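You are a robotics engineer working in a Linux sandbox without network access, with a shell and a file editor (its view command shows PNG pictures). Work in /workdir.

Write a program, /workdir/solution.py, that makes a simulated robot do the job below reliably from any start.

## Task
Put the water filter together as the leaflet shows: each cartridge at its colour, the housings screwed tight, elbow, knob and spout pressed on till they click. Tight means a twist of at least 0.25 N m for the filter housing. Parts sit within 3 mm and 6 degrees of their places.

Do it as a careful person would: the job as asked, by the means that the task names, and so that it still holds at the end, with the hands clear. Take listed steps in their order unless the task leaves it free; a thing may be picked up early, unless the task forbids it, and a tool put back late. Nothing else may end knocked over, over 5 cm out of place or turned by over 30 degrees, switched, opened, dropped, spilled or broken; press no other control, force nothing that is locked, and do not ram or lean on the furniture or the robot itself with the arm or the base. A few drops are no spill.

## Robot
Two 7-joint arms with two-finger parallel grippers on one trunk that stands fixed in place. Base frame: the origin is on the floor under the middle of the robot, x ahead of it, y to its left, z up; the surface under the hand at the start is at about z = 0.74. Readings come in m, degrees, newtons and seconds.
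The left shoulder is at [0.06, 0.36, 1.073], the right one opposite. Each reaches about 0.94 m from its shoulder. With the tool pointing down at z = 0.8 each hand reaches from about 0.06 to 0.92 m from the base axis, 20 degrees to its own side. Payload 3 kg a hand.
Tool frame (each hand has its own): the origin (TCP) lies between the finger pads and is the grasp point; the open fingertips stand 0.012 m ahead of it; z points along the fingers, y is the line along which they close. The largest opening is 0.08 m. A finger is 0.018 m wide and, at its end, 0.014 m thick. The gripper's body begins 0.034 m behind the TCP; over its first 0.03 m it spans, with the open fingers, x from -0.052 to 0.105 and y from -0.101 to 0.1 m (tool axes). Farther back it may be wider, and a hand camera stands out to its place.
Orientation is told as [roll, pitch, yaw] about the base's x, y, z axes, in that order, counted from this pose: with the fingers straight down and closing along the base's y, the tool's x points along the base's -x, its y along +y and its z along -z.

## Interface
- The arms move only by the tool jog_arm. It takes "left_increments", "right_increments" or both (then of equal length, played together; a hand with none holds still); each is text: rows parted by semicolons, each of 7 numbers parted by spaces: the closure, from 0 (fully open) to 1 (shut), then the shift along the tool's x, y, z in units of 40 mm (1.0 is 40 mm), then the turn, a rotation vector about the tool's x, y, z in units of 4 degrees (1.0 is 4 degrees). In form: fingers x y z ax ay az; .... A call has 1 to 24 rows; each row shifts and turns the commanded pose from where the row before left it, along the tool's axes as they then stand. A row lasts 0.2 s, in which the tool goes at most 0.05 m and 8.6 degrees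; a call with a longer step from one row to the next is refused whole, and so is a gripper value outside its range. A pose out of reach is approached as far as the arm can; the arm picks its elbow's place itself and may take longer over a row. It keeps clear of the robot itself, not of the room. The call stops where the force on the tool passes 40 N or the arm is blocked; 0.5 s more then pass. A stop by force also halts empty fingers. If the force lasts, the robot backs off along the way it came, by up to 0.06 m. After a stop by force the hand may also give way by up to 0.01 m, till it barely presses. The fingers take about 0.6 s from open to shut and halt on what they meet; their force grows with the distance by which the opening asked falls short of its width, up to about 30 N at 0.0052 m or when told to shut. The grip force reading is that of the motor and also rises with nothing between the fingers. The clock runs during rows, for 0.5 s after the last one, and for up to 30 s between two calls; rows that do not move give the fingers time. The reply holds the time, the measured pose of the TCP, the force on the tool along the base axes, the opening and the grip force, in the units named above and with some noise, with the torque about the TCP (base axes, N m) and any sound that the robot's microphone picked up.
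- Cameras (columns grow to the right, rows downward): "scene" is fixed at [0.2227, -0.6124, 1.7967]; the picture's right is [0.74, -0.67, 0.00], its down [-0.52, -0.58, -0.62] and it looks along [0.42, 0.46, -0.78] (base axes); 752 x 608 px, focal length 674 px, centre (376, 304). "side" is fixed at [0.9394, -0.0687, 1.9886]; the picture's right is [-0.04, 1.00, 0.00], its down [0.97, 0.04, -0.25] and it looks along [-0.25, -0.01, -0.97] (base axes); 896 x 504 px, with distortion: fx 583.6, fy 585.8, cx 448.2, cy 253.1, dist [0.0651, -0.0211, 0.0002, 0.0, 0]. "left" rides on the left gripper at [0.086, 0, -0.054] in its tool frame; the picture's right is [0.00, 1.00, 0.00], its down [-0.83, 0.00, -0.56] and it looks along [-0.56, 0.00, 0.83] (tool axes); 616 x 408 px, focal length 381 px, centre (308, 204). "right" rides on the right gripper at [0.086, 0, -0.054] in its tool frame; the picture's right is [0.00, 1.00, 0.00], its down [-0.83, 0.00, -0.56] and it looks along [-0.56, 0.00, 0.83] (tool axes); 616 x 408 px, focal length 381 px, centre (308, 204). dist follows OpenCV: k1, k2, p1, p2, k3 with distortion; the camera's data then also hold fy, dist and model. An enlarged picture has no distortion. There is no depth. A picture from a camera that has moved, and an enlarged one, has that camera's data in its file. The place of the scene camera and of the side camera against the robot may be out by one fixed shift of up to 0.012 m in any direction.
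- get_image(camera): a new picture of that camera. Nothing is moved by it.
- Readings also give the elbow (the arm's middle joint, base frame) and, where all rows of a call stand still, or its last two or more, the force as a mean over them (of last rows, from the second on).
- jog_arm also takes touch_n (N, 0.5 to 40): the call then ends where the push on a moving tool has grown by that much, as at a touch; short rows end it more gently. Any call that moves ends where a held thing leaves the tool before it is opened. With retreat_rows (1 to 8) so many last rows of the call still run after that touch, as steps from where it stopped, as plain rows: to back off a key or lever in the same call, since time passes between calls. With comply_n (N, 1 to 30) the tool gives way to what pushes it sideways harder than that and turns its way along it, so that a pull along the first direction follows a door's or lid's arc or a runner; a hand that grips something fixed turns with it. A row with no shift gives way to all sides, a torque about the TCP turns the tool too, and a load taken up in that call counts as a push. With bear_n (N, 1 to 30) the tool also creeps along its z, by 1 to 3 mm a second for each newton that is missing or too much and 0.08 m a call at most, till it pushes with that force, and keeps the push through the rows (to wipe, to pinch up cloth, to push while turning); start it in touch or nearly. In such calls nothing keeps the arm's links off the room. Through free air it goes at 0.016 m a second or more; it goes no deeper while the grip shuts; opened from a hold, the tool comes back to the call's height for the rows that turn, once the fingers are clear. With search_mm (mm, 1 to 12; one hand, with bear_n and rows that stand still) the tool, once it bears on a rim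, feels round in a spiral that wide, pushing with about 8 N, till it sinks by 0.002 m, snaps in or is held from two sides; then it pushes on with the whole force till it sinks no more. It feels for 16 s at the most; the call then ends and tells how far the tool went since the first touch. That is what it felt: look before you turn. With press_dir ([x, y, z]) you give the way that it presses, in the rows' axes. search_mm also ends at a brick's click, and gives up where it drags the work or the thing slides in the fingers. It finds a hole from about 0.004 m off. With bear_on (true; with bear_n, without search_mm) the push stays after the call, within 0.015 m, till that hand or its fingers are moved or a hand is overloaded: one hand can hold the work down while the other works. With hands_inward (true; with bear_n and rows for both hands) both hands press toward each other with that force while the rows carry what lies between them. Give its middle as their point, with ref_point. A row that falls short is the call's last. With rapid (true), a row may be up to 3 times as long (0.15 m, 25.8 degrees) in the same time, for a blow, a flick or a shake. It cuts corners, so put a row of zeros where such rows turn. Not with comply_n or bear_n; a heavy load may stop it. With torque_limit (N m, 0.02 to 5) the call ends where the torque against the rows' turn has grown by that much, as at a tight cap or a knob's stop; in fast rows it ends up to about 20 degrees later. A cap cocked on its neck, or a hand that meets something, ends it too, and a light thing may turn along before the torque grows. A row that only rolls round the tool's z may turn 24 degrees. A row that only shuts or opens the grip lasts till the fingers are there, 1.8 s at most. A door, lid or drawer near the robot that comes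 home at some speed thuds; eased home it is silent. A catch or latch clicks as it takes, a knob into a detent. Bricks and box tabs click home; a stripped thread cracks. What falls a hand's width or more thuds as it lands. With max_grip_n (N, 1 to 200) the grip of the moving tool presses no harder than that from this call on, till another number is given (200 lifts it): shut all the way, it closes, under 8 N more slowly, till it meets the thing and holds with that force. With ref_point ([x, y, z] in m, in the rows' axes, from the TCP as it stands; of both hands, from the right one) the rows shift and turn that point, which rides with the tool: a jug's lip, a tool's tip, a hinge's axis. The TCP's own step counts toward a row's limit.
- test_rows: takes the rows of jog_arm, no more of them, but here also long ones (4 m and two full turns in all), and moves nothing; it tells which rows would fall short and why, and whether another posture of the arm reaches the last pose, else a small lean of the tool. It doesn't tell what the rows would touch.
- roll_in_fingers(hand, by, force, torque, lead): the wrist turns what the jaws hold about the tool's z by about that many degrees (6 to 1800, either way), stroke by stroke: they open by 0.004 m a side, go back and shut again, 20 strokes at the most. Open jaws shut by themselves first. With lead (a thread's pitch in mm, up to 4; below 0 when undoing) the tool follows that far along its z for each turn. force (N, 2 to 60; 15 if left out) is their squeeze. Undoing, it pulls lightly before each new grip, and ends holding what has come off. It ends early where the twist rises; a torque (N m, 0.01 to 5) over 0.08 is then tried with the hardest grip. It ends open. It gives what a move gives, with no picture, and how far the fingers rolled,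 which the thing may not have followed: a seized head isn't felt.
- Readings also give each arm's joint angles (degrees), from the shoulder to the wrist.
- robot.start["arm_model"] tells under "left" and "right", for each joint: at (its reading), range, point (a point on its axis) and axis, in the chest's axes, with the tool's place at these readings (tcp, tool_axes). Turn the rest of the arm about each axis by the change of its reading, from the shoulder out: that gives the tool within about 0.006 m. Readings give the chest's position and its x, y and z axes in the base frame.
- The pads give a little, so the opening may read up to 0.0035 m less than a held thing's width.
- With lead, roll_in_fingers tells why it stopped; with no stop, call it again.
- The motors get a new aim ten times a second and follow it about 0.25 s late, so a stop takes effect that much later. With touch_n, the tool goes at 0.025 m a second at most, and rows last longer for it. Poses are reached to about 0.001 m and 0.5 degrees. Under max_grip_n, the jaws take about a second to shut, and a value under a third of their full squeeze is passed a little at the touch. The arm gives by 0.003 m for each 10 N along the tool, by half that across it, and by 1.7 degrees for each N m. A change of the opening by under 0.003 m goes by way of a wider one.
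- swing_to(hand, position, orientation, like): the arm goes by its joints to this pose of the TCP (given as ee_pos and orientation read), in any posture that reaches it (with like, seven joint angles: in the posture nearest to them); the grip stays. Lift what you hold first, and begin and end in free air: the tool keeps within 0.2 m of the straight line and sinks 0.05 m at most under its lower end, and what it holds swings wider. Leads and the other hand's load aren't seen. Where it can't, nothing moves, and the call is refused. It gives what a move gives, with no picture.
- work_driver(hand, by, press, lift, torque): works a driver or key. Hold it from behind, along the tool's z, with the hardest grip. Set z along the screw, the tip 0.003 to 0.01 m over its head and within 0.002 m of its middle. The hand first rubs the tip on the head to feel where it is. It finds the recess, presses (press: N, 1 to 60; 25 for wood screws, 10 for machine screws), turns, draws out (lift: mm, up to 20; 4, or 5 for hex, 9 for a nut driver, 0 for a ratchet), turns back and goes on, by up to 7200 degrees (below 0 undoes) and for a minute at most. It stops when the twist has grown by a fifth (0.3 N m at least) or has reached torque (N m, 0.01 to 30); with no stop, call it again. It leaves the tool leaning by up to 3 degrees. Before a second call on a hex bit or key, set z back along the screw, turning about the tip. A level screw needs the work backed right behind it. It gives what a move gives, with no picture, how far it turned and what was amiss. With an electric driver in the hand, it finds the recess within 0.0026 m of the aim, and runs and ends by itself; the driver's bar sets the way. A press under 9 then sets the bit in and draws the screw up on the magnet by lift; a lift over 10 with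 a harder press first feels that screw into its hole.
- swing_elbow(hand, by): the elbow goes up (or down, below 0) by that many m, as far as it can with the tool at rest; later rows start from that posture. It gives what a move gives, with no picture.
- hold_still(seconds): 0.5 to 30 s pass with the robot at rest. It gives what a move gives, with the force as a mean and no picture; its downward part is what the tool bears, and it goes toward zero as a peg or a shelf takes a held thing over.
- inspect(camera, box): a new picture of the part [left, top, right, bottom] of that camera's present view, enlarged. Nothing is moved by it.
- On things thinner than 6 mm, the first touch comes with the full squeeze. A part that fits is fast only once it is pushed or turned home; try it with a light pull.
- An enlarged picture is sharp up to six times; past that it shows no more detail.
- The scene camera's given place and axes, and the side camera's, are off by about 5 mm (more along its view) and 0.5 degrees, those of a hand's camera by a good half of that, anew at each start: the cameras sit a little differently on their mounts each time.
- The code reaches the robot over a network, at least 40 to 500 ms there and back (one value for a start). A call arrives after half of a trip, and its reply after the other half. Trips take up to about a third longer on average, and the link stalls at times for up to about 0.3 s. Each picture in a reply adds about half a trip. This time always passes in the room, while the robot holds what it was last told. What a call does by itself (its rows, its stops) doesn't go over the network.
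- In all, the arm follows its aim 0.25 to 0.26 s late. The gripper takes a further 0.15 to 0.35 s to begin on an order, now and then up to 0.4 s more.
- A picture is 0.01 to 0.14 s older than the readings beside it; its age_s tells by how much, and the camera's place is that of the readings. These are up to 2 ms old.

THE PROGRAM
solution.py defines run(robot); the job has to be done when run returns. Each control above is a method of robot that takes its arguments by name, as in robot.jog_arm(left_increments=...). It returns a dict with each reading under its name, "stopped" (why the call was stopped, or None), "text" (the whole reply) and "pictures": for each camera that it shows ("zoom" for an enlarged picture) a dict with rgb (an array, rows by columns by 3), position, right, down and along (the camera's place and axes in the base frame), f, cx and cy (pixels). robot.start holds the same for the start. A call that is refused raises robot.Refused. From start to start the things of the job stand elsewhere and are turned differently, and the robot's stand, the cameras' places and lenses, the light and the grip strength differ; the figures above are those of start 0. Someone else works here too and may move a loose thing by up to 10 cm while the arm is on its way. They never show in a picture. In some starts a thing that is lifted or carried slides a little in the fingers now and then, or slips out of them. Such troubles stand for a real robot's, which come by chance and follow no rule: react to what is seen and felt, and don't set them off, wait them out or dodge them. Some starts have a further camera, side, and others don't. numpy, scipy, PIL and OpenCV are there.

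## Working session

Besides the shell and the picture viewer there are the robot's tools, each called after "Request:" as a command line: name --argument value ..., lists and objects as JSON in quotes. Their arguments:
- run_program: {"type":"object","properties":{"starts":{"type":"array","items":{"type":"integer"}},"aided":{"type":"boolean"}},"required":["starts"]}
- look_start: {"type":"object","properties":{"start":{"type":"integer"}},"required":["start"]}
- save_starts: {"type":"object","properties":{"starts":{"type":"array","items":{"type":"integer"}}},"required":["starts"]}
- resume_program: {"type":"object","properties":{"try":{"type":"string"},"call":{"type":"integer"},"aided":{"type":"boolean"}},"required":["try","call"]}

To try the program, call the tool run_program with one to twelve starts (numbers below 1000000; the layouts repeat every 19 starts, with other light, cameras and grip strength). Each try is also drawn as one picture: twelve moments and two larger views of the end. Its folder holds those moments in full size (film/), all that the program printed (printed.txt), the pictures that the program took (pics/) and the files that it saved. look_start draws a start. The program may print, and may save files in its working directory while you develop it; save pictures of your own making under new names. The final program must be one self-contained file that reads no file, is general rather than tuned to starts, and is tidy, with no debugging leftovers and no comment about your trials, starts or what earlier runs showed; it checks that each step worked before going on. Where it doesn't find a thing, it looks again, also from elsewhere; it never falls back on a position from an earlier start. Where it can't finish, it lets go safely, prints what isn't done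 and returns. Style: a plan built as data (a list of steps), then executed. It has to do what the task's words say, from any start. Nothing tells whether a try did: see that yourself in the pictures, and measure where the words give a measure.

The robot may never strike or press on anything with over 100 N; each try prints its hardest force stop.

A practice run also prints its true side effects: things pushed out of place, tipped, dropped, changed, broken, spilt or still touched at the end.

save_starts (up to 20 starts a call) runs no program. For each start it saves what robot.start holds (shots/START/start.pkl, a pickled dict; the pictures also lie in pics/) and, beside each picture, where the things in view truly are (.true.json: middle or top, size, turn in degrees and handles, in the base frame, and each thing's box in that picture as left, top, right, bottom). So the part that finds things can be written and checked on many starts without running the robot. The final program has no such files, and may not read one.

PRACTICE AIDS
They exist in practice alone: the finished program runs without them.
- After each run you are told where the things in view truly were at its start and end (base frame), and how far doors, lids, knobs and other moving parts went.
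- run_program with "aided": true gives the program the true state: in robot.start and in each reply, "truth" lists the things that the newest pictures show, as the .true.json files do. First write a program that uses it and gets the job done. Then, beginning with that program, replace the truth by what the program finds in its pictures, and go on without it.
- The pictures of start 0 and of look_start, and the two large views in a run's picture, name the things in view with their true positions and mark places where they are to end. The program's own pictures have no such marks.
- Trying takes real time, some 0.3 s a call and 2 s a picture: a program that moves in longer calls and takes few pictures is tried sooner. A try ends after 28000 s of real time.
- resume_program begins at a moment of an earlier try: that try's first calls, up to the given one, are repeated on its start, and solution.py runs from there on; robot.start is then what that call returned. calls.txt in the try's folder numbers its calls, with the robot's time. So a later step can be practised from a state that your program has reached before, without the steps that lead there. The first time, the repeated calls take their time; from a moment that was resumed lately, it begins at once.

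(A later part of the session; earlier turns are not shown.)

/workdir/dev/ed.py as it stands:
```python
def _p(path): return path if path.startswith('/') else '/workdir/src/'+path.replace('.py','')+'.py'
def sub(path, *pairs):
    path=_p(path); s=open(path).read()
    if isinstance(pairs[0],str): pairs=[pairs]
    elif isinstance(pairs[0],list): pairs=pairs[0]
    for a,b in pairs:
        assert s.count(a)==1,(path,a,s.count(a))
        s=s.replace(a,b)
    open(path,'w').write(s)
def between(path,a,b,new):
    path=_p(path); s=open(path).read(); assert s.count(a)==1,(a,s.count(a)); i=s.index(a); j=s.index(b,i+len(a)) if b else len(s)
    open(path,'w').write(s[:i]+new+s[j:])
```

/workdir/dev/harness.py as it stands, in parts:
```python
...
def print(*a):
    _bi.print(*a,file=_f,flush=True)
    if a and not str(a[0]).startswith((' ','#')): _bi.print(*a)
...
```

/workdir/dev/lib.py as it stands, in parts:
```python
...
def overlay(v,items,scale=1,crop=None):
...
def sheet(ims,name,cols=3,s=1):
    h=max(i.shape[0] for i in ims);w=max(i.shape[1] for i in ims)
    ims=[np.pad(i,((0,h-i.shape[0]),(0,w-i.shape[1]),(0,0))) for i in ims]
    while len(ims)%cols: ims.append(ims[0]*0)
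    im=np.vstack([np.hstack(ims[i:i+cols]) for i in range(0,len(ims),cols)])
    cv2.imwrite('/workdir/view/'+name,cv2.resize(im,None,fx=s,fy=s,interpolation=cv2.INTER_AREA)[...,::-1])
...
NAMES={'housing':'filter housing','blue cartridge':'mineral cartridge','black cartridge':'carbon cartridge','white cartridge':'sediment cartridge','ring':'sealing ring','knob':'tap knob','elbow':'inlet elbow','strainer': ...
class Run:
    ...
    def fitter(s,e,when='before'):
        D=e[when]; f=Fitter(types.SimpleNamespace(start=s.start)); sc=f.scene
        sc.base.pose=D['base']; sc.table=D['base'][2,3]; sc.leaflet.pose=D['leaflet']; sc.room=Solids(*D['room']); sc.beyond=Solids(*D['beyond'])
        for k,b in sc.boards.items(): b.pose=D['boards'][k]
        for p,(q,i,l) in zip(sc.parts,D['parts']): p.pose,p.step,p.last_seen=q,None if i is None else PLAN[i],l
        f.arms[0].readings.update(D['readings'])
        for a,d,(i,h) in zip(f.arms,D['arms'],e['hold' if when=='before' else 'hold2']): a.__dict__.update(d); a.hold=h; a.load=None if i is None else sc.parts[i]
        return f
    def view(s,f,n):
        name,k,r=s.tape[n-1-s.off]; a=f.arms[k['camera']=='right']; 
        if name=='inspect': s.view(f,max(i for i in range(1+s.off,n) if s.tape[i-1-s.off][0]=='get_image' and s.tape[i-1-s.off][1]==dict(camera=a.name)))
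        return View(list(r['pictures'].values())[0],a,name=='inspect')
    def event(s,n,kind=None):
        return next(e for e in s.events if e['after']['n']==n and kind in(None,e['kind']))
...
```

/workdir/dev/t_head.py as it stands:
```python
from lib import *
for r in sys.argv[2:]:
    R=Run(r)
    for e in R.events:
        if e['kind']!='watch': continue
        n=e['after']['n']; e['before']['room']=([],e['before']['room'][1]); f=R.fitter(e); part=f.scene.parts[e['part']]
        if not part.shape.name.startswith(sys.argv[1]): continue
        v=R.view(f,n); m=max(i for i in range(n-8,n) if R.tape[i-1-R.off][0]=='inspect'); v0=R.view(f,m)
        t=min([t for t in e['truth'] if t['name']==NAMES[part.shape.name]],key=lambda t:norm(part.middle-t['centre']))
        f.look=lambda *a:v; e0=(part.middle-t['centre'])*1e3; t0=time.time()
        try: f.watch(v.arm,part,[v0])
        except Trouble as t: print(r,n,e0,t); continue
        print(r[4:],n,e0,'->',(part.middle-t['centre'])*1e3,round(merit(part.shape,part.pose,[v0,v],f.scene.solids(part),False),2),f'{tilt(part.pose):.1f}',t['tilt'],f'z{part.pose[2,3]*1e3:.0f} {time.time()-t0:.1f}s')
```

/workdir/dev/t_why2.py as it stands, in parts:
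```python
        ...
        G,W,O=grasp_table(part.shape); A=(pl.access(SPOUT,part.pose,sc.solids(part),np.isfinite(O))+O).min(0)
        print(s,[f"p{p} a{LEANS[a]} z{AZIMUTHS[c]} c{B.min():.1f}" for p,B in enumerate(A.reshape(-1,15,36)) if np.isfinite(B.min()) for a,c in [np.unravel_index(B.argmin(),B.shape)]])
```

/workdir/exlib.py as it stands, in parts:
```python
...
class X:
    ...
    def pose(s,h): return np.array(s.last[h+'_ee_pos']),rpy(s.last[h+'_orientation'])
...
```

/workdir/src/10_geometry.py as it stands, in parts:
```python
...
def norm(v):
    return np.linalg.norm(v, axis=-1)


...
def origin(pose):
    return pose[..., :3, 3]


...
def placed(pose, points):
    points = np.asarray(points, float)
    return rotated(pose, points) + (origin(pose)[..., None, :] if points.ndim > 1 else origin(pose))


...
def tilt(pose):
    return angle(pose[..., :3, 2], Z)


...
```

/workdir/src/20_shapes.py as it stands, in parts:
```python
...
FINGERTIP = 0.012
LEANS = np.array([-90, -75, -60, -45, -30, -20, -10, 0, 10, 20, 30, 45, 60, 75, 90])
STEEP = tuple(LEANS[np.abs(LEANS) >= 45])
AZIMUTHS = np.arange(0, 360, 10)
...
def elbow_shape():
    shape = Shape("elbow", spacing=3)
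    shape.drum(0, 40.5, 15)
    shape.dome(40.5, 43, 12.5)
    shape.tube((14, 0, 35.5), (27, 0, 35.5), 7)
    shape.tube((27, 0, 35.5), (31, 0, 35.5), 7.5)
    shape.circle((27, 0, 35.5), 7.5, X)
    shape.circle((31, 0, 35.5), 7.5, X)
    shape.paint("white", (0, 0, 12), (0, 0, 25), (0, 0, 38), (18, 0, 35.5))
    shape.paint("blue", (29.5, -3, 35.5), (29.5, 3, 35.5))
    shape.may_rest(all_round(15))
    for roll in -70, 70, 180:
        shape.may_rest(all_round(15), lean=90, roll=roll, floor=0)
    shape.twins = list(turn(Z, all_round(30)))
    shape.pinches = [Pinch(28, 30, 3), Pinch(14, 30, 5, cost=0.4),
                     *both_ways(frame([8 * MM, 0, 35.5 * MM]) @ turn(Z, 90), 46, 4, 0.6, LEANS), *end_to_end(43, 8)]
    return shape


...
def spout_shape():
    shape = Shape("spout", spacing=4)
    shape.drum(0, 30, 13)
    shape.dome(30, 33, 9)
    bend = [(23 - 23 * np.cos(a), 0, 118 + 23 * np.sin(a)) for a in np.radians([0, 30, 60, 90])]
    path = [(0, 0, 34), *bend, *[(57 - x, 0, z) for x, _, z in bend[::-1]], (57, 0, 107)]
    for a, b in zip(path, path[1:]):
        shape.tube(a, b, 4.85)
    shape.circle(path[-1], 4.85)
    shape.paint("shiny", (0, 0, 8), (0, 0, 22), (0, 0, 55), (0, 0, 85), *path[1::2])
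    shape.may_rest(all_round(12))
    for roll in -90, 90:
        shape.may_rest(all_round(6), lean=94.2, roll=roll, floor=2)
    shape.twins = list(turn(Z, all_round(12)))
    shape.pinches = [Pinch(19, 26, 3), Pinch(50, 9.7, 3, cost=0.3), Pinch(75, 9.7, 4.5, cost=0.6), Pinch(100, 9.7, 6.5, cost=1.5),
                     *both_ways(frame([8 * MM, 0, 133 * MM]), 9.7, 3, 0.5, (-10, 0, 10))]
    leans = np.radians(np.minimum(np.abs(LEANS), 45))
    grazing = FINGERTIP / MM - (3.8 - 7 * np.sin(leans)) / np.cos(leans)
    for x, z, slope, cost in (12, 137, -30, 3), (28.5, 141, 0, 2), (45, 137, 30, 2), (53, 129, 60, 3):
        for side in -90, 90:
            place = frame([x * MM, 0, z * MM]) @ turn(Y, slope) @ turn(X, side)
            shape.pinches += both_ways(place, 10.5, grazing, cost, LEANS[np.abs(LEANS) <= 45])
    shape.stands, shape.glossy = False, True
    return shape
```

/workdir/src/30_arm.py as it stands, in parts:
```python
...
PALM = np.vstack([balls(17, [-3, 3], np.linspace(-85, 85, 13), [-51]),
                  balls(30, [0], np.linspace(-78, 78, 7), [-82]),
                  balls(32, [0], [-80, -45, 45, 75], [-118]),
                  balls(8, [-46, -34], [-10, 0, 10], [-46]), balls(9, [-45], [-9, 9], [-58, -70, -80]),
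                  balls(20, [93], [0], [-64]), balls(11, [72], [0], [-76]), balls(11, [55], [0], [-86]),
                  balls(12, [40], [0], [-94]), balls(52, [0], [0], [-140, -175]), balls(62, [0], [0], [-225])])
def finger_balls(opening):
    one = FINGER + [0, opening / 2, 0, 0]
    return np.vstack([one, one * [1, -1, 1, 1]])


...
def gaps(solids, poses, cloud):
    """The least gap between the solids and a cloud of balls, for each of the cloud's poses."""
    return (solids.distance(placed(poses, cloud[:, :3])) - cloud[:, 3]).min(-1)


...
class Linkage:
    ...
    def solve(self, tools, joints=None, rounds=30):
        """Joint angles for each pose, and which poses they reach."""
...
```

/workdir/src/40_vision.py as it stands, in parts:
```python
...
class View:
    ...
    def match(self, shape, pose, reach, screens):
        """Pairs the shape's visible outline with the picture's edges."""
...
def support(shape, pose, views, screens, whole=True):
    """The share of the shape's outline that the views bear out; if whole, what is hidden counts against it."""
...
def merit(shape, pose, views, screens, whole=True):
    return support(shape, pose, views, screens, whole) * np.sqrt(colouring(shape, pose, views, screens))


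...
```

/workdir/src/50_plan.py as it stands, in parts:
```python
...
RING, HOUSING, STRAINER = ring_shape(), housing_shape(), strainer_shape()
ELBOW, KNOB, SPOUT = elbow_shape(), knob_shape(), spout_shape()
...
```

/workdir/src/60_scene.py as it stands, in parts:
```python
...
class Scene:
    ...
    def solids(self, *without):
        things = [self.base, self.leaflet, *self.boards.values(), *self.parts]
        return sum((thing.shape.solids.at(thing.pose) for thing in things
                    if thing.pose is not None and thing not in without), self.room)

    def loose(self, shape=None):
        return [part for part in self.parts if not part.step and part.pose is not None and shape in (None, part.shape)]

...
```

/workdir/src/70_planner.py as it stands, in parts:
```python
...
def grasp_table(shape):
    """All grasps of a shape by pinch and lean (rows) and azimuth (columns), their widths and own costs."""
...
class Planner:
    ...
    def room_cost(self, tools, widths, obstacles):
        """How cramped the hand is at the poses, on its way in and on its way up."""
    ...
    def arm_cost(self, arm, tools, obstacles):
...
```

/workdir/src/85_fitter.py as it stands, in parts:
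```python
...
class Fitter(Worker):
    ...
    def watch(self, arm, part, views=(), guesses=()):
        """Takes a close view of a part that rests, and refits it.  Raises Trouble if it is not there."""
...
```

```bash
cd /workdir/dev; export OMP_NUM_THREADS=1; python - <<'EOF'
from ed import *
sub('20_shapes','for roll in -70, 70, 180:','for roll in -75.6, 75.6, 180:')
EOF
python t_head.py elbow 022_start8; python - <<'EOF'
from lib import *
R=Run('022_start15'); ims=[]
for n,ms in (526,(522,526)),(532,(529,532)):
    e=R.event(n,'watch'); f=R.fitter(e,'after'); p=f.scene.parts[e['part']]
    m=max(i for i in range(n-8,n) if R.tape[i-1-R.off][0]=='inspect')
    ims+=[overlay(R.view(f,k),[(HOUSING,p.pose)],1) for k in (m,n)]
R=Run('022_start8'); e=R.event(592,'watch'); e['before']['room']=([],e['before']['room'][1]); f=R.fitter(e); p=f.scene.parts[e['part']]; v=R.view(f,592); v0=R.view(f,589); f.look=lambda *a:v; f.watch(v.arm,p,[v0])
ims+=[overlay(x,[(ELBOW,p.pose)],1) for x in (v0,v)]
sheet(ims,'a.png',cols=3,s=0.8)
EOF
cd ..; dev/sm 022_start15 8 9
```

```text
start8 592 [-0.2  2.5  3.3] -> [ 0.1 -0.3  0.6] 0.73 90.0 90 z756 2.7s
500 STEP 8 housing screwed tight over the blue c at call 500 real 1661s cpu 235s
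500 LEG housing [589.6 -469.1 767.8] tilt 90 -> [440. -40. 740.8] right p1 a-90 t10 r88/90 c6.4 f280 swNone
507 watch housing [591.6 -415.4 767.7] err [-0.6 -0.1 0.8] tilt 89.8/90
516 load housing dtool [-0.1 -0.3 -0.2] [0. -0. 0.3] sup 0.60 err [0.5 1.4 -0.1] tilt 0.6/1
526 watch housing [442.6 -40. 740.8] err [-1.4 -5. 0.5] tilt 0.0/0
526 carried housing None
526 LEG housing [442.6 -40. 794.5] tilt 0 -> home right p0 a0 t0 r80/-160 c0.0 f40 swNone
532 watch housing [444.3 -34.6 740.8] err [99.3 1.3 0.5] tilt 0.0/0
537 housing scre..ue c: the fingers closed to 0.000 m on the housing
548 LEG housing [344.9 -36. 794.5] tilt 0 -> home left p0 a0 t0 r30/-130 c0.0 f200 swNone
555 watch housing [345.3 -35.8 740.8] err [0.2 0.2 0.5] tilt 0.1/0
565 load housing dtool [0.4 0.5 0. ] [-0.5 -0.6 -0. ] sup 0.69 err [0.2 0.7 0.9] tilt 1.1/1
568 load housing dtool [0. 0. -0.1] [-0. 0.3 -0. ] sup 0.77 err [0.1 0.8 0.6] tilt 0.5/0
582 watch housing [694.9 -56.3 786.9] err [-0.2 -0.6 -1.3] tilt 0.3/0
582 carried housing (array([0.7,0.3,46.2]),True)
617 watch housing [694.3 -56.7 778.9] err [0.3 0.3 -0.4] tilt 0.1/0
```

View /workdir/view/a.png

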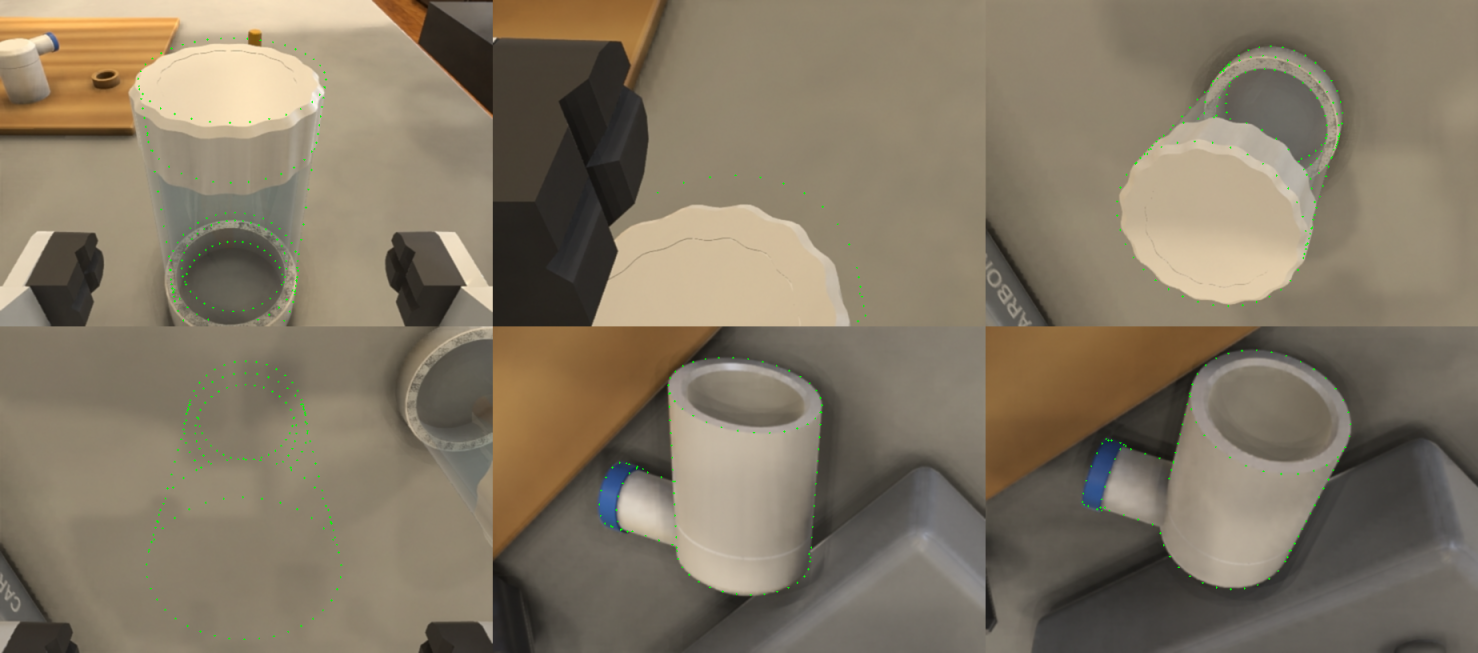

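```bash
cd /workdir/dev; export OMP_NUM_THREADS=1; cat > t_new.py <<'EOF'
from lib import *
rows=[]
for r in sys.argv[1:]:
    R=Run(r)
    for e in R.events:
        if e['kind']!='watch': continue
        n=e['after']['n']; f=R.fitter(e,'after'); part=f.scene.parts[e['part']]
        if part.pose is None: continue
        v=R.view(f,n); m=max(i for i in range(n-8,n) if R.tape[i-1-R.off][0]=='inspect'); v0=R.view(f,m); S=f.scene.solids(part)
        t=min([t for t in e['truth'] if t['name']==NAMES[part.shape.name]],key=lambda t:norm(part.middle-t['centre']))
        M=v.match(part.shape,part.pose,.0008,S)
        rows.append((support(part.shape,part.pose,[v],S,False),merit(part.shape,part.pose,[v],S,False),merit(part.shape,part.pose,[v0,v],S,False),0 if M is None else M.shown.sum(),r[4:],n,part.shape.name,norm(part.middle-t['centre'])*1e3))
print(len(rows))
for x in sorted(rows)[:14]: print('%.2f %.2f %.2f n%d %s %d %s err %.1f'%x)
print([('%s %d %s %.1f m%.2f'%(*x[4:],x[2])) for x in rows if x[-1]>3.5 and x[6]!='spout'])
EOF
python t_new.py 022_start{0,3,8,13,14,15}
```

```text
Traceback (most recent call last):
  File "/workdir/dev/t_new.py", line 10, in <module>
    t=min([t for t in e['truth'] if t['name']==NAMES[part.shape.name]],key=lambda t:norm(part.middle-t['centre']))
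ValueError: min() iterable argument is empty
```

```bash
cd /workdir/dev; export OMP_NUM_THREADS=1; cat > t_why5.py <<'EOF'
from lib import *
def why(f,part,maxn=14):
    sc,pl=f.scene,f.planner; G,W,O=grasp_table(part.shape); ob=sc.solids(part)
    r,c=np.nonzero(np.isfinite(O)); T=part.pose@G[r,c]; ok=T[:,2,2]<.1; r,c,T=r[ok],c[ok],T[ok]
    reach=np.array([a.linkage.solve(T)[1] for a in f.arms]).any(0); r,c,T=r[reach],c[reach],T[reach]
    fg=np.array([gaps(ob,t,finger_balls(W[i]+.012)) for t,i in zip(T,r)]); f2=np.array([gaps(ob,t,finger_balls(W[i]+.005)) for t,i in zip(T,r)]); pg=gaps(ob,T,PALM); room=pl.room_cost(T,W[r],ob); ac=np.array([pl.arm_cost(a,T,ob)[0] for a in f.arms]).min(0)
    for i in np.argsort(-np.minimum(f2,pg-.003))[:maxn]: print(f'  p{r[i]//15} a{LEANS[r[i]%15]} z{AZIMUTHS[c[i]]} t{180-tilt(T[i]):.0f} fing {fg[i]*1e3:.1f}/{f2[i]*1e3:.1f} palm {pg[i]*1e3:.0f} room {room[i]:.1f} arm {ac[i]:.1f}')
if __name__=='__main__':
  R=Run('022_start0')
  for e in [e for e in R.events if e['kind']=='look_for_lost' and e['after']['n']>=642][:3]:
    f=R.fitter(e,'after'); p=f.scene.loose(SPOUT)[0]; print(e['after']['n'],origin(p.pose)*1e3,placed(p.pose,[.0285,0,.141])*1e3,tilt(p.pose),p.pose[2,0]); why(f,p,6)
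  R=Run('022_start8'); e=R.event(592,'watch'); f=R.fitter(e); p=f.scene.parts[e['part']]; v=R.view(f,592); v0=R.view(f,589); f.look=lambda *a:v; f.watch(v.arm,p,[v0]); why(f,p)
  for e in [e for e in R.events if e['kind']=='look_for_lost' and e['after']['n']>=600][:2]:
    f=R.fitter(e,'after'); p=f.scene.loose(ELBOW)[0]; print(e['after']['n'],origin(p.pose)*1e3,tilt(p.pose),p.pose[2,0]); why(f,p,4)
EOF
python t_why5.py
```

```text
642 [ 929.3 -392.5  758. ] [ 940.7 -249.3  751. ] 94.96495915055431 0.18006580943694742
  p19 a45 z0 t36 fing 3.7/4.6 palm -2 room inf arm 0.3
  p0 a-90 z40 t40 fing -10.8/-8.6 palm -21 room inf arm 1.1
  p0 a90 z220 t40 fing -10.8/-8.6 palm -21 room inf arm 0.3
  p0 a-90 z30 t50 fing -13.8/-11.1 palm -30 room inf arm inf
  p0 a90 z210 t50 fing -13.8/-11.1 palm -30 room inf arm 0.7
  p1 a90 z210 t50 fing -10.3/-7.6 palm -33 room inf arm 0.9
642 [ 929.3 -392.5  758. ] [ 940.7 -249.3  751. ] 94.96495915055431 0.18006580943694742
  p19 a45 z0 t36 fing 3.7/4.6 palm -2 room inf arm 0.3
  p0 a-90 z40 t40 fing -10.8/-8.6 palm -21 room inf arm 1.1
  p0 a90 z220 t40 fing -10.8/-8.6 palm -21 room inf arm 0.3
  p0 a-90 z30 t50 fing -13.8/-11.1 palm -30 room inf arm inf
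  p0 a90 z210 t50 fing -13.8/-11.1 palm -30 room inf arm 0.7
  p1 a90 z210 t50 fing -10.3/-7.6 palm -33 room inf arm 0.9
649 [ 930.8 -392.8  755.6] [ 940.2 -249.4  751.4] 94.1353425746816 0.20939126583058834
  p19 a45 z0 t36 fing 5.3/5.6 palm -1 room inf arm 0.6
  p0 a-90 z40 t38 fing -12.3/-10.1 palm -20 room inf arm 1.0
  p0 a90 z220 t38 fing -12.3/-10.1 palm -20 room inf arm 0.3
  p0 a-90 z30 t48 fing -15.4/-12.8 palm -30 room inf arm 2.2
  p0 a90 z210 t48 fing -15.4/-12.8 palm -30 room inf arm 0.7
  p1 a90 z210 t48 fing -11.6/-9.0 palm -32 room inf arm 1.0
  p1 a90 z80 t4 fing -5.0/-3.2 palm 21 room inf arm 0.0
  p5 a0 z20 t34 fing -6.1/-4.0 palm 7 room inf arm 0.1
  p4 a0 z190 t24 fing -6.4/-4.2 palm -1 room inf arm 0.1
  p5 a0 z10 t24 fing -6.4/-4.2 palm -1 room inf arm 0.0
  p1 a75 z100 t28 fing -6.5/-5.1 palm 4 room inf arm 0.0
  p1 a75 z90 t21 fing -6.9/-5.7 palm 7 room inf arm 0.0
  p1 a-90 z280 t24 fing -7.5/-6.1 palm 2 room inf arm 0.0
  p1 a90 z100 t24 fing -7.5/-6.1 palm 7 room inf arm 0.0
  p1 a90 z90 t14 fing -7.0/-6.2 palm 24 room inf arm 0.0
  p1 a90 z70 t6 fing -9.0/-6.3 palm 16 room inf arm 0.0
  p4 a0 z200 t34 fing -6.1/-4.0 palm -5 room inf arm 0.1
  p1 a75 z80 t16 fing -6.8/-6.5 palm -5 room inf arm 0.0
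  p1 a90 z60 t16 fing -10.7/-8.7 palm 7 room inf arm 0.1
  p1 a90 z50 t26 fing -11.1/-9.0 palm 0 room inf arm 0.1
606 [613.1 -43.9 754.6] 87.868466335433 0.03764379458641028
  p5 a0 z40 t38 fing -5.4/-3.2 palm 12 room inf arm 0.2
  p4 a0 z210 t28 fing -5.7/-3.6 palm 4 room inf arm 0.1
  p5 a0 z30 t28 fing -5.7/-3.6 palm 4 room inf arm 0.1
  p1 a90 z100 t8 fing -4.3/-3.8 palm 24 room inf arm 0.0
612 [613.1 -43.8 754.3] 88.09632635487421 0.023308874324046228
  p5 a0 z40 t39 fing -5.2/-3.1 palm 11 room inf arm 0.2
  p4 a0 z210 t29 fing -5.6/-3.5 palm 5 room inf arm 0.1
  p5 a0 z30 t29 fing -5.6/-3.5 palm 5 room inf arm 0.1
  p1 a75 z100 t16 fing -5.4/-4.5 palm 4 room inf arm 0.0
```

```bash
cd /workdir/dev; export OMP_NUM_THREADS=1; python - <<'EOF'
from ed import *
sub('20_shapes','LEANS = np.array([-90, -75, -60, -45, -30, -20, -10, 0, 10, 20, 30, 45, 60, 75, 90])','LEANS = np.array([-90, -75, -60, -45, -37, -30, -20, -10, 0, 10, 20, 30, 37, 45, 60, 75, 90])')
sub('20_shapes','(28.5, 141, 0, 2), (45, 137, 30, 2),','(28.5, 141, 0, 2), (39, 140, 15, 2), (45, 137, 30, 2),')
sub('20_shapes','grazing, cost, LEANS[np.abs(LEANS) <= 45])','grazing, cost, (-45, -37, -30, -20, 0, 20, 30, 37, 45))')
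sub('/workdir/dev/t_new.py','''        t=min([t for t in e['truth'] if t['name']==NAMES[part.shape.name]],key''','''        t=min([t for t in e['truth'] if t['name']==NAMES[part.shape.name]] or [dict(centre=np.zeros(3))],key''')
EOF
sed -i 's|//15|//17|g; s|%15|%17|g; s|reshape(-1,15,36)|reshape(-1,17,36)|' t_why*.py
python t_new.py 022_start{0,3,8,13,14,15} & python - <<'EOF'
from t_why5 import *
R=Run('022_start0')
for e in [e for e in R.events if e['kind']=='look_for_lost' and e['after']['n']>=642][1:5]:
    f=R.fitter(e,'after'); p=f.scene.loose(SPOUT)[0]; print(e['after']['n'],placed(p.pose,[.0285,0,.141])*1e3); why(f,p,4)
print(e['truth'] and [t for t in e['truth'] if 'spout' in t['name'] or 'housing board' in t['name']],origin(f.scene.boards[-1].pose)*1e3)
EOF
wait
```

```text
642 [ 940.7 -249.3  751. ]
  p19 a37 z0 t26 fing 4.5/4.4 palm 16 room 0.1 arm 0.3
  p18 a-37 z0 t26 fing 4.5/4.4 palm 12 room 0.5 arm 0.5
  p23 a45 z0 t36 fing 3.7/4.6 palm -2 room inf arm 0.3
  p0 a-90 z40 t40 fing -10.8/-8.6 palm -21 room inf arm 1.1
649 [ 940.2 -249.4  751.4]
  p19 a37 z0 t25 fing 5.5/5.3 palm 19 room 0.0 arm 0.6
  p18 a-37 z0 t25 fing 5.5/5.3 palm 10 room 0.7 arm 0.8
  p23 a45 z0 t36 fing 5.3/5.6 palm -1 room inf arm 0.6
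  p0 a-90 z40 t38 fing -12.3/-10.1 palm -20 room inf arm 1.0
655 [ 939.5 -249.5  752.6]
  p19 a37 z0 t24 fing 6.3/6.3 palm 20 room 0.0 arm 0.5
  p18 a-37 z0 t24 fing 6.3/6.3 palm 11 room 0.5 arm 0.7
  p23 a45 z0 t36 fing 6.1/6.4 palm 1 room inf arm 0.5
  p0 a-90 z40 t38 fing -11.5/-9.4 palm -19 room inf arm 0.9
661 [ 937.7 -249.3  746. ]
  p14 a-37 z0 t42 fing -4.5/-4.3 palm -2 room inf arm 0.6
  p18 a-37 z0 t41 fing -5.5/-5.8 palm 3 room inf arm 1.0
  p18 a-30 z0 t34 fing -5.8/-6.0 palm 1 room inf arm 0.4
  p18 a-20 z0 t24 fing -5.8/-6.0 palm 4 room inf arm 0.7
[{'name': 'swivel spout', 'centre': [0.927, -0.315, 0.753], 'size': [0.074, 0.026, 0.147], 'yaw': 164.0, 'tilt': 95, 'foot_top_z': [0.727, 0.779]}, {'name': 'housing board', 'centre': [0.767, -0.327, 0.754], 'size': [0.245, 0.3, 0.028], 'yaw': -90.0, 'tilt': 0, 'foot_top_z': [0.74, 0.768]}] [ 767.1 -328.3  739.6]
207
0.00 0.00 0.68 n0 start3 241 blue cartridge err 1.9
0.00 0.00 0.20 n18 start15 526 housing err 5.2
0.00 0.00 0.32 n181 start15 532 housing err 99.3
0.36 0.32 0.50 n19 start3 436 housing err 1.8
0.40 0.26 0.34 n104 start8 592 elbow err 1.5
0.41 0.26 0.33 n92 start14 684 elbow err 5.3
0.44 0.40 0.39 n166 start14 444 housing err 2.1
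0.44 0.42 0.59 n70 start14 469 housing err 0.6
0.47 0.46 0.50 n129 start15 765 spout err 5.2
0.48 0.46 0.55 n187 start13 484 housing err 0.7
0.48 0.42 0.46 n77 start15 823 spout err 4.8
0.49 0.46 0.35 n27 start15 178 ring err 10.3
0.51 0.48 0.52 n141 start3 650 spout err 3.6
0.55 0.52 0.60 n190 start0 453 housing err 1.0
['start8 173 white cartridge 915.9 m0.63', 'start8 179 white cartridge 915.5 m0.76', 'start14 677 elbow 4.3 m0.36', 'start14 684 elbow 5.3 m0.33', 'start15 178 ring 10.3 m0.35', 'start15 286 black cartridge 916.4 m0.70', 'start15 292 black cartridge 916.0 m0.73', 'start15 526 housing 5.2 m0.20', 'start15 532 housing 99.3 m0.32']
```

```bash
cd /workdir; dev/sm 022_start15 2 3; dev/sm 022_start15 12; cd dev; python - <<'EOF'
from lib import *
R=Run('022_start15'); ims=[]
for n in 178,:
    e=R.event(n,'watch'); f=R.fitter(e,'after'); p=f.scene.parts[e['part']]
    m=max(i for i in range(n-8,n) if R.tape[i-1-R.off][0]=='inspect')
    ims+=[overlay(R.view(f,k),[(RING,p.pose)],1) for k in (m,n)]
sheet(ims,'a.png',cols=2,s=0.8)
EOF
```

```text
172 STEP 2 sealing ring over the blue neck at call 172 real 683s cpu 177s
172 LEG ring [573.6 280.9 755.8] tilt 10 -> home left p0 a0 t10 r50/-130 c0.4 f180 swNone
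178 watch ring [572.7 283.2 749. ] err [1. 5.5 -8.7] tilt 9.8/0
182 sealing ring..he blue neck: reaching: r1 TOUCH
193 LEG ring [572.2 278.2 762.7] tilt 6 -> home left p0 a0 t6 r30/-130 c0.1 f200 swNone
199 watch ring [572.1 278. 758.8] err [0.1 -0. 1.2] tilt 0.0/0
209 load ring dtool [0.3 -0.1 -1.3] [-0.7 -0.8 -0. ] sup 0.75 err [0.4 0.7 0.2] tilt 1.3/1
212 load ring dtool [0.2 -0.1 -0.1] [-0.4 0.1 -0. ] sup 0.78 err [0.5 0.6 1. ] tilt 0.4/1
219 load ring dtool [-0.3 0. 0.1] [-0.1 -0.8 -0.1] sup 0.80 err [0.2 0.1 0.4] tilt 0.8/1
228 watch ring [695.4 -56.8 774.8] err [0.4 0.2 1.1] tilt 0.0/0
228 carried ring (array([0.3,0. ,34. ]),True)
725 STEP 12 spout clicked onto its post at call 725 real 2275s cpu 280s
759 LEG spout [878.1 -217.5 747. ] tilt 81 -> home right p3 a45 t41 r-162/170 c15.2 f270 swNone
765 watch spout [911.7 -143.8 755.9] err [4.3 2.8 -0.2] tilt 94.2/89
765 spout clicke..nto its post: the spout lies otherwise than planned
765 LEG spout [874.3 -208.2 750.8] tilt 94 -> [527. -52.4 756. ] right p15 a-20 t22 r160/74 c17.7 f0 swNone
772 watch spout [910.9 -144.5 755.4] err [2.5 2.6 1.6] tilt 90.5/89
781 w 0.0 [heard: thud,stopped (right hand): the held thing left the tool; the commanded p
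781 spout clicke..nto its post: the spout slipped out
791 LEG spout [752.6 -193.6 749.3] tilt 90 -> home right p3 a-90 t1 r60/-80 c20.3 f180 swNone
797 watch spout [768.2 -119.3 752. ] err [2.2 3.7 -3.1] tilt 88.7/90
806 load spout dtool [-0.4 -1.4 0.2] [-0.1 -0.2 1. ] sup 0.54 err [-0.7 3.3 -4.5] tilt 1.3/2
809 load spout dtool [-2.5 -0.3 0.1] [-0. -0. 0.2] sup 0.81 err [-1.6 3.6 -6.5] tilt 0.4/1
823 watch spout [625.7 -71.9 774.8] err [-0.8 2.8 -3.7] tilt 0.0/0
823 carried spout (array([1.3,0. ,34. ]),np.False_)
823 LEG spout [601.2 -72.2 845.3] tilt 0 -> home right p5 a0 t0 r1/90 c0.7 f-90 sw89.68725140572349
829 watch spout [625.8 -72. 774.8] err [-0.4 -0.7 -3.7] tilt 0.0/0
837 w 0.0094 [heard: snap,"r2 TOUCH
844 watch spout [626.5 -71.2 774.8] err [1. 0.4 -1.7] tilt 0.0/0
844 carried spout (array([0.5,0. ,34. ]),np.True_)
846 The water filter is put together.
846 END real 2652s cpu 345s pics 221
```

View /workdir/view/a.png

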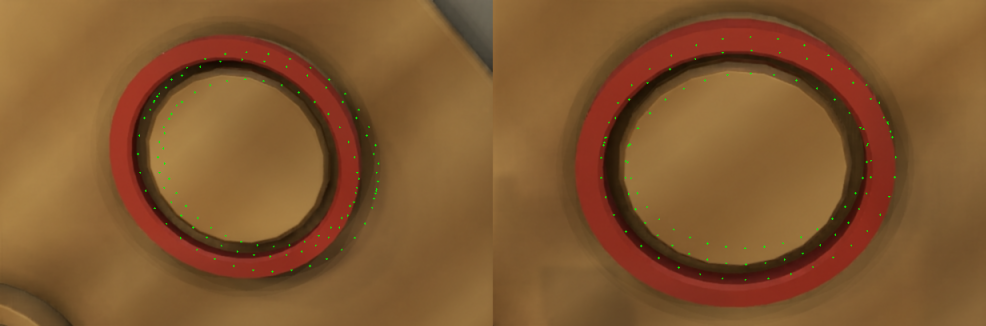

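```bash
cd /workdir; dev/ln 022_start15 773 783 | cut -c1-200; grep -B4 'slipped out' runs/022_start13/log.txt | cut -c1-200; cat runs/022_start15/printed.txt | tail -5; ls runs/022_start15 | head -30 | tr '\n' ' '
```

```text
 773 t1368 r (3,0.71) [820.4 -263.8 799.4] [-3.3,16.0,158.8] F [0.07,0.32,-0.32] M [0.02,0.04,0.0] w 0.023 
 774 t1370 r (1,0.71) {touch_n: 8} [828. -265.4 770.4] [-2.8,15.8,158.9] F [-0.8,-0.5,-0.4] M [0.03,0.01,0.04] w 0.023 
 775 t1372 r (1,0.71) {touch_n: 8} [830.2 -265.6 765.3] [-2.8,15.8,158.9] F [0.2,0.1,0.1] M [0.04,-0.02,0.01] w 0.023 
 776 t1372 r (1,0.71) {touch_n: 8} [832.3 -266.6 760.6] [-3.2,15.9,159.2] F [-0.2,0.6,0.9] M [0.02,0.02,0.02] w 0.023 
 777 t1374 r (1,1.00) {max_grip_n: 200} [832.2 -266.6 761.3] [-3.2,15.9,159.1] F [0.39,-0.3,1.17] M [0.01,-0.02,-0.06] w 0.0107 
 778 t1376 r (3,1.00) {touch_n: 15} [832.1 -267.5 790.7] [-3.1,16.0,159.0] F [1.2,-1.7,0.5] M [0.03,-0.01,-0.1] w 0.0099 
 779 t1379 r (5,1.00) {touch_n: 10} [831.5 -326.7 790. ] [-3.1,15.9,159.2] F [0.0,-0.3,0.0] M [0.01,0.0,-0.03] w 0.0093 
 780 t1381 r (7,1.00) [831.8 -327.5 995.8] [-3.0,15.9,159.2] F [0.4,0.5,-0.9] M [-0.05,-0.01,0.0] w 0.0088 
 781 t1384 swing r [753.6 -184.5 994.5] [-3.6,17.5,138.7] F [-1.9,2.9,0.6] M [-0.18,-0.09,-0.04] w 0.0 [heard: thud,stopped (right hand): the held thing left the tool
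spout clicke..nto its post: the spout slipped out
 782 t1385 hold_ r {seconds: 1} [755.6 -188.9 993.7] [-3.3,17.3,138.9] F [0.09,-0.11,0.04] M [-0.03,0.01,-0.02] w 0.0 
 783 t1387 r (1,0.85) [755.6 -188.9 993.8] [-3.3,17.3,138.9] F [0.24,0.06,0.05] M [-0.02,0.01,-0.01] w 0.0123 
   130 t212 jog_a l (1, '0.15') {'touch_n': 8} [548.1 384.6 767.7] [-0.2, 0.0, 179.9] F [-0.1, -0.3, -1.3] M [0.0, -0.01, -0.01] w 0.0679 
   131 t213 jog_a l (1, '1.00') {'max_grip_n': 200} [548.  384.8 767.4] [0.2, -0.2, 179.9] F [0.02, 0.26, -0.08] M [0.01, 0.03, 0.0] w 0.0542 
   132 t215 jog_a l (3, '1.00') {'touch_n': 15} [547.6 385.8 798. ] [0.2, -0.3, 179.9] F [0.3, 0.2, -0.4] M [0.0, -0.02, -0.02] w 0.0542 
   133 t218 jog_a l (4, '1.00')  [546.  384.9 905.7] [0.2, 0.0, 179.9] F [0.7, -0.3, -0.1] M [-0.03, 0.01, 0.03] w 0.0001 ['heard: thud', 'stopped in row 4 (left hand): the held thing left the tool; t
sealing ring..he blue neck: the ring slipped out
--
   263 t400 jog_a l (1, '1.00') {'max_grip_n': 200} [692.5 466.7 827.4] [-0.2, -0.2, -169.9] F [0.17, -0.08, -0.01] M [0.04, -0.02, -0.01] w 0.0349 
   264 t402 jog_a l (3, '1.00') {'touch_n': 15} [692.3 467.1 857.9] [-0.2, -0.2, -169.9] F [1.3, 0.5, -1.3] M [-0.01, 0.0, -0.04] w 0.0349 
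   265 t403 jog_a l (4, '1.00')  [692.  469.3 972.5] [-0.2, -0.2, -169.8] F [0.8, 0.5, -1.2] M [0.0, 0.02, 0.02] w 0.0349 
   266 t405 swing l   [694.3  42.1 973.1] [-0.5, -0.3, -160.0] F [0.3, -0.1, -0.5] M [-0.03, 0.0, 0.01] w 0.0 ['heard: thud', 'stopped (left hand): the held thing left the tool; the commanded pose is 
blue cartrid..t its colour: the blue cartridge slipped out
sealing ring..he blue neck: reaching: stopped in row 1 (left hand): TOUCH
housing scre..ue cartridge: the fingers closed to 0.000 m on the housing
spout clicke..nto its post: the spout lies otherwise than planned
spout clicke..nto its post: the spout slipped out
The water filter is put together.
calls.txt events.pkl film film.png log.txt pics printed.txt solution.py start.pkl state0.pkl state1.pkl state10.pkl state11.pkl state12.pkl state2.pkl state3.pkl state4.pkl state5.pkl state6.pkl state7.pkl state8.pkl state9.pkl tape.pkl 
```

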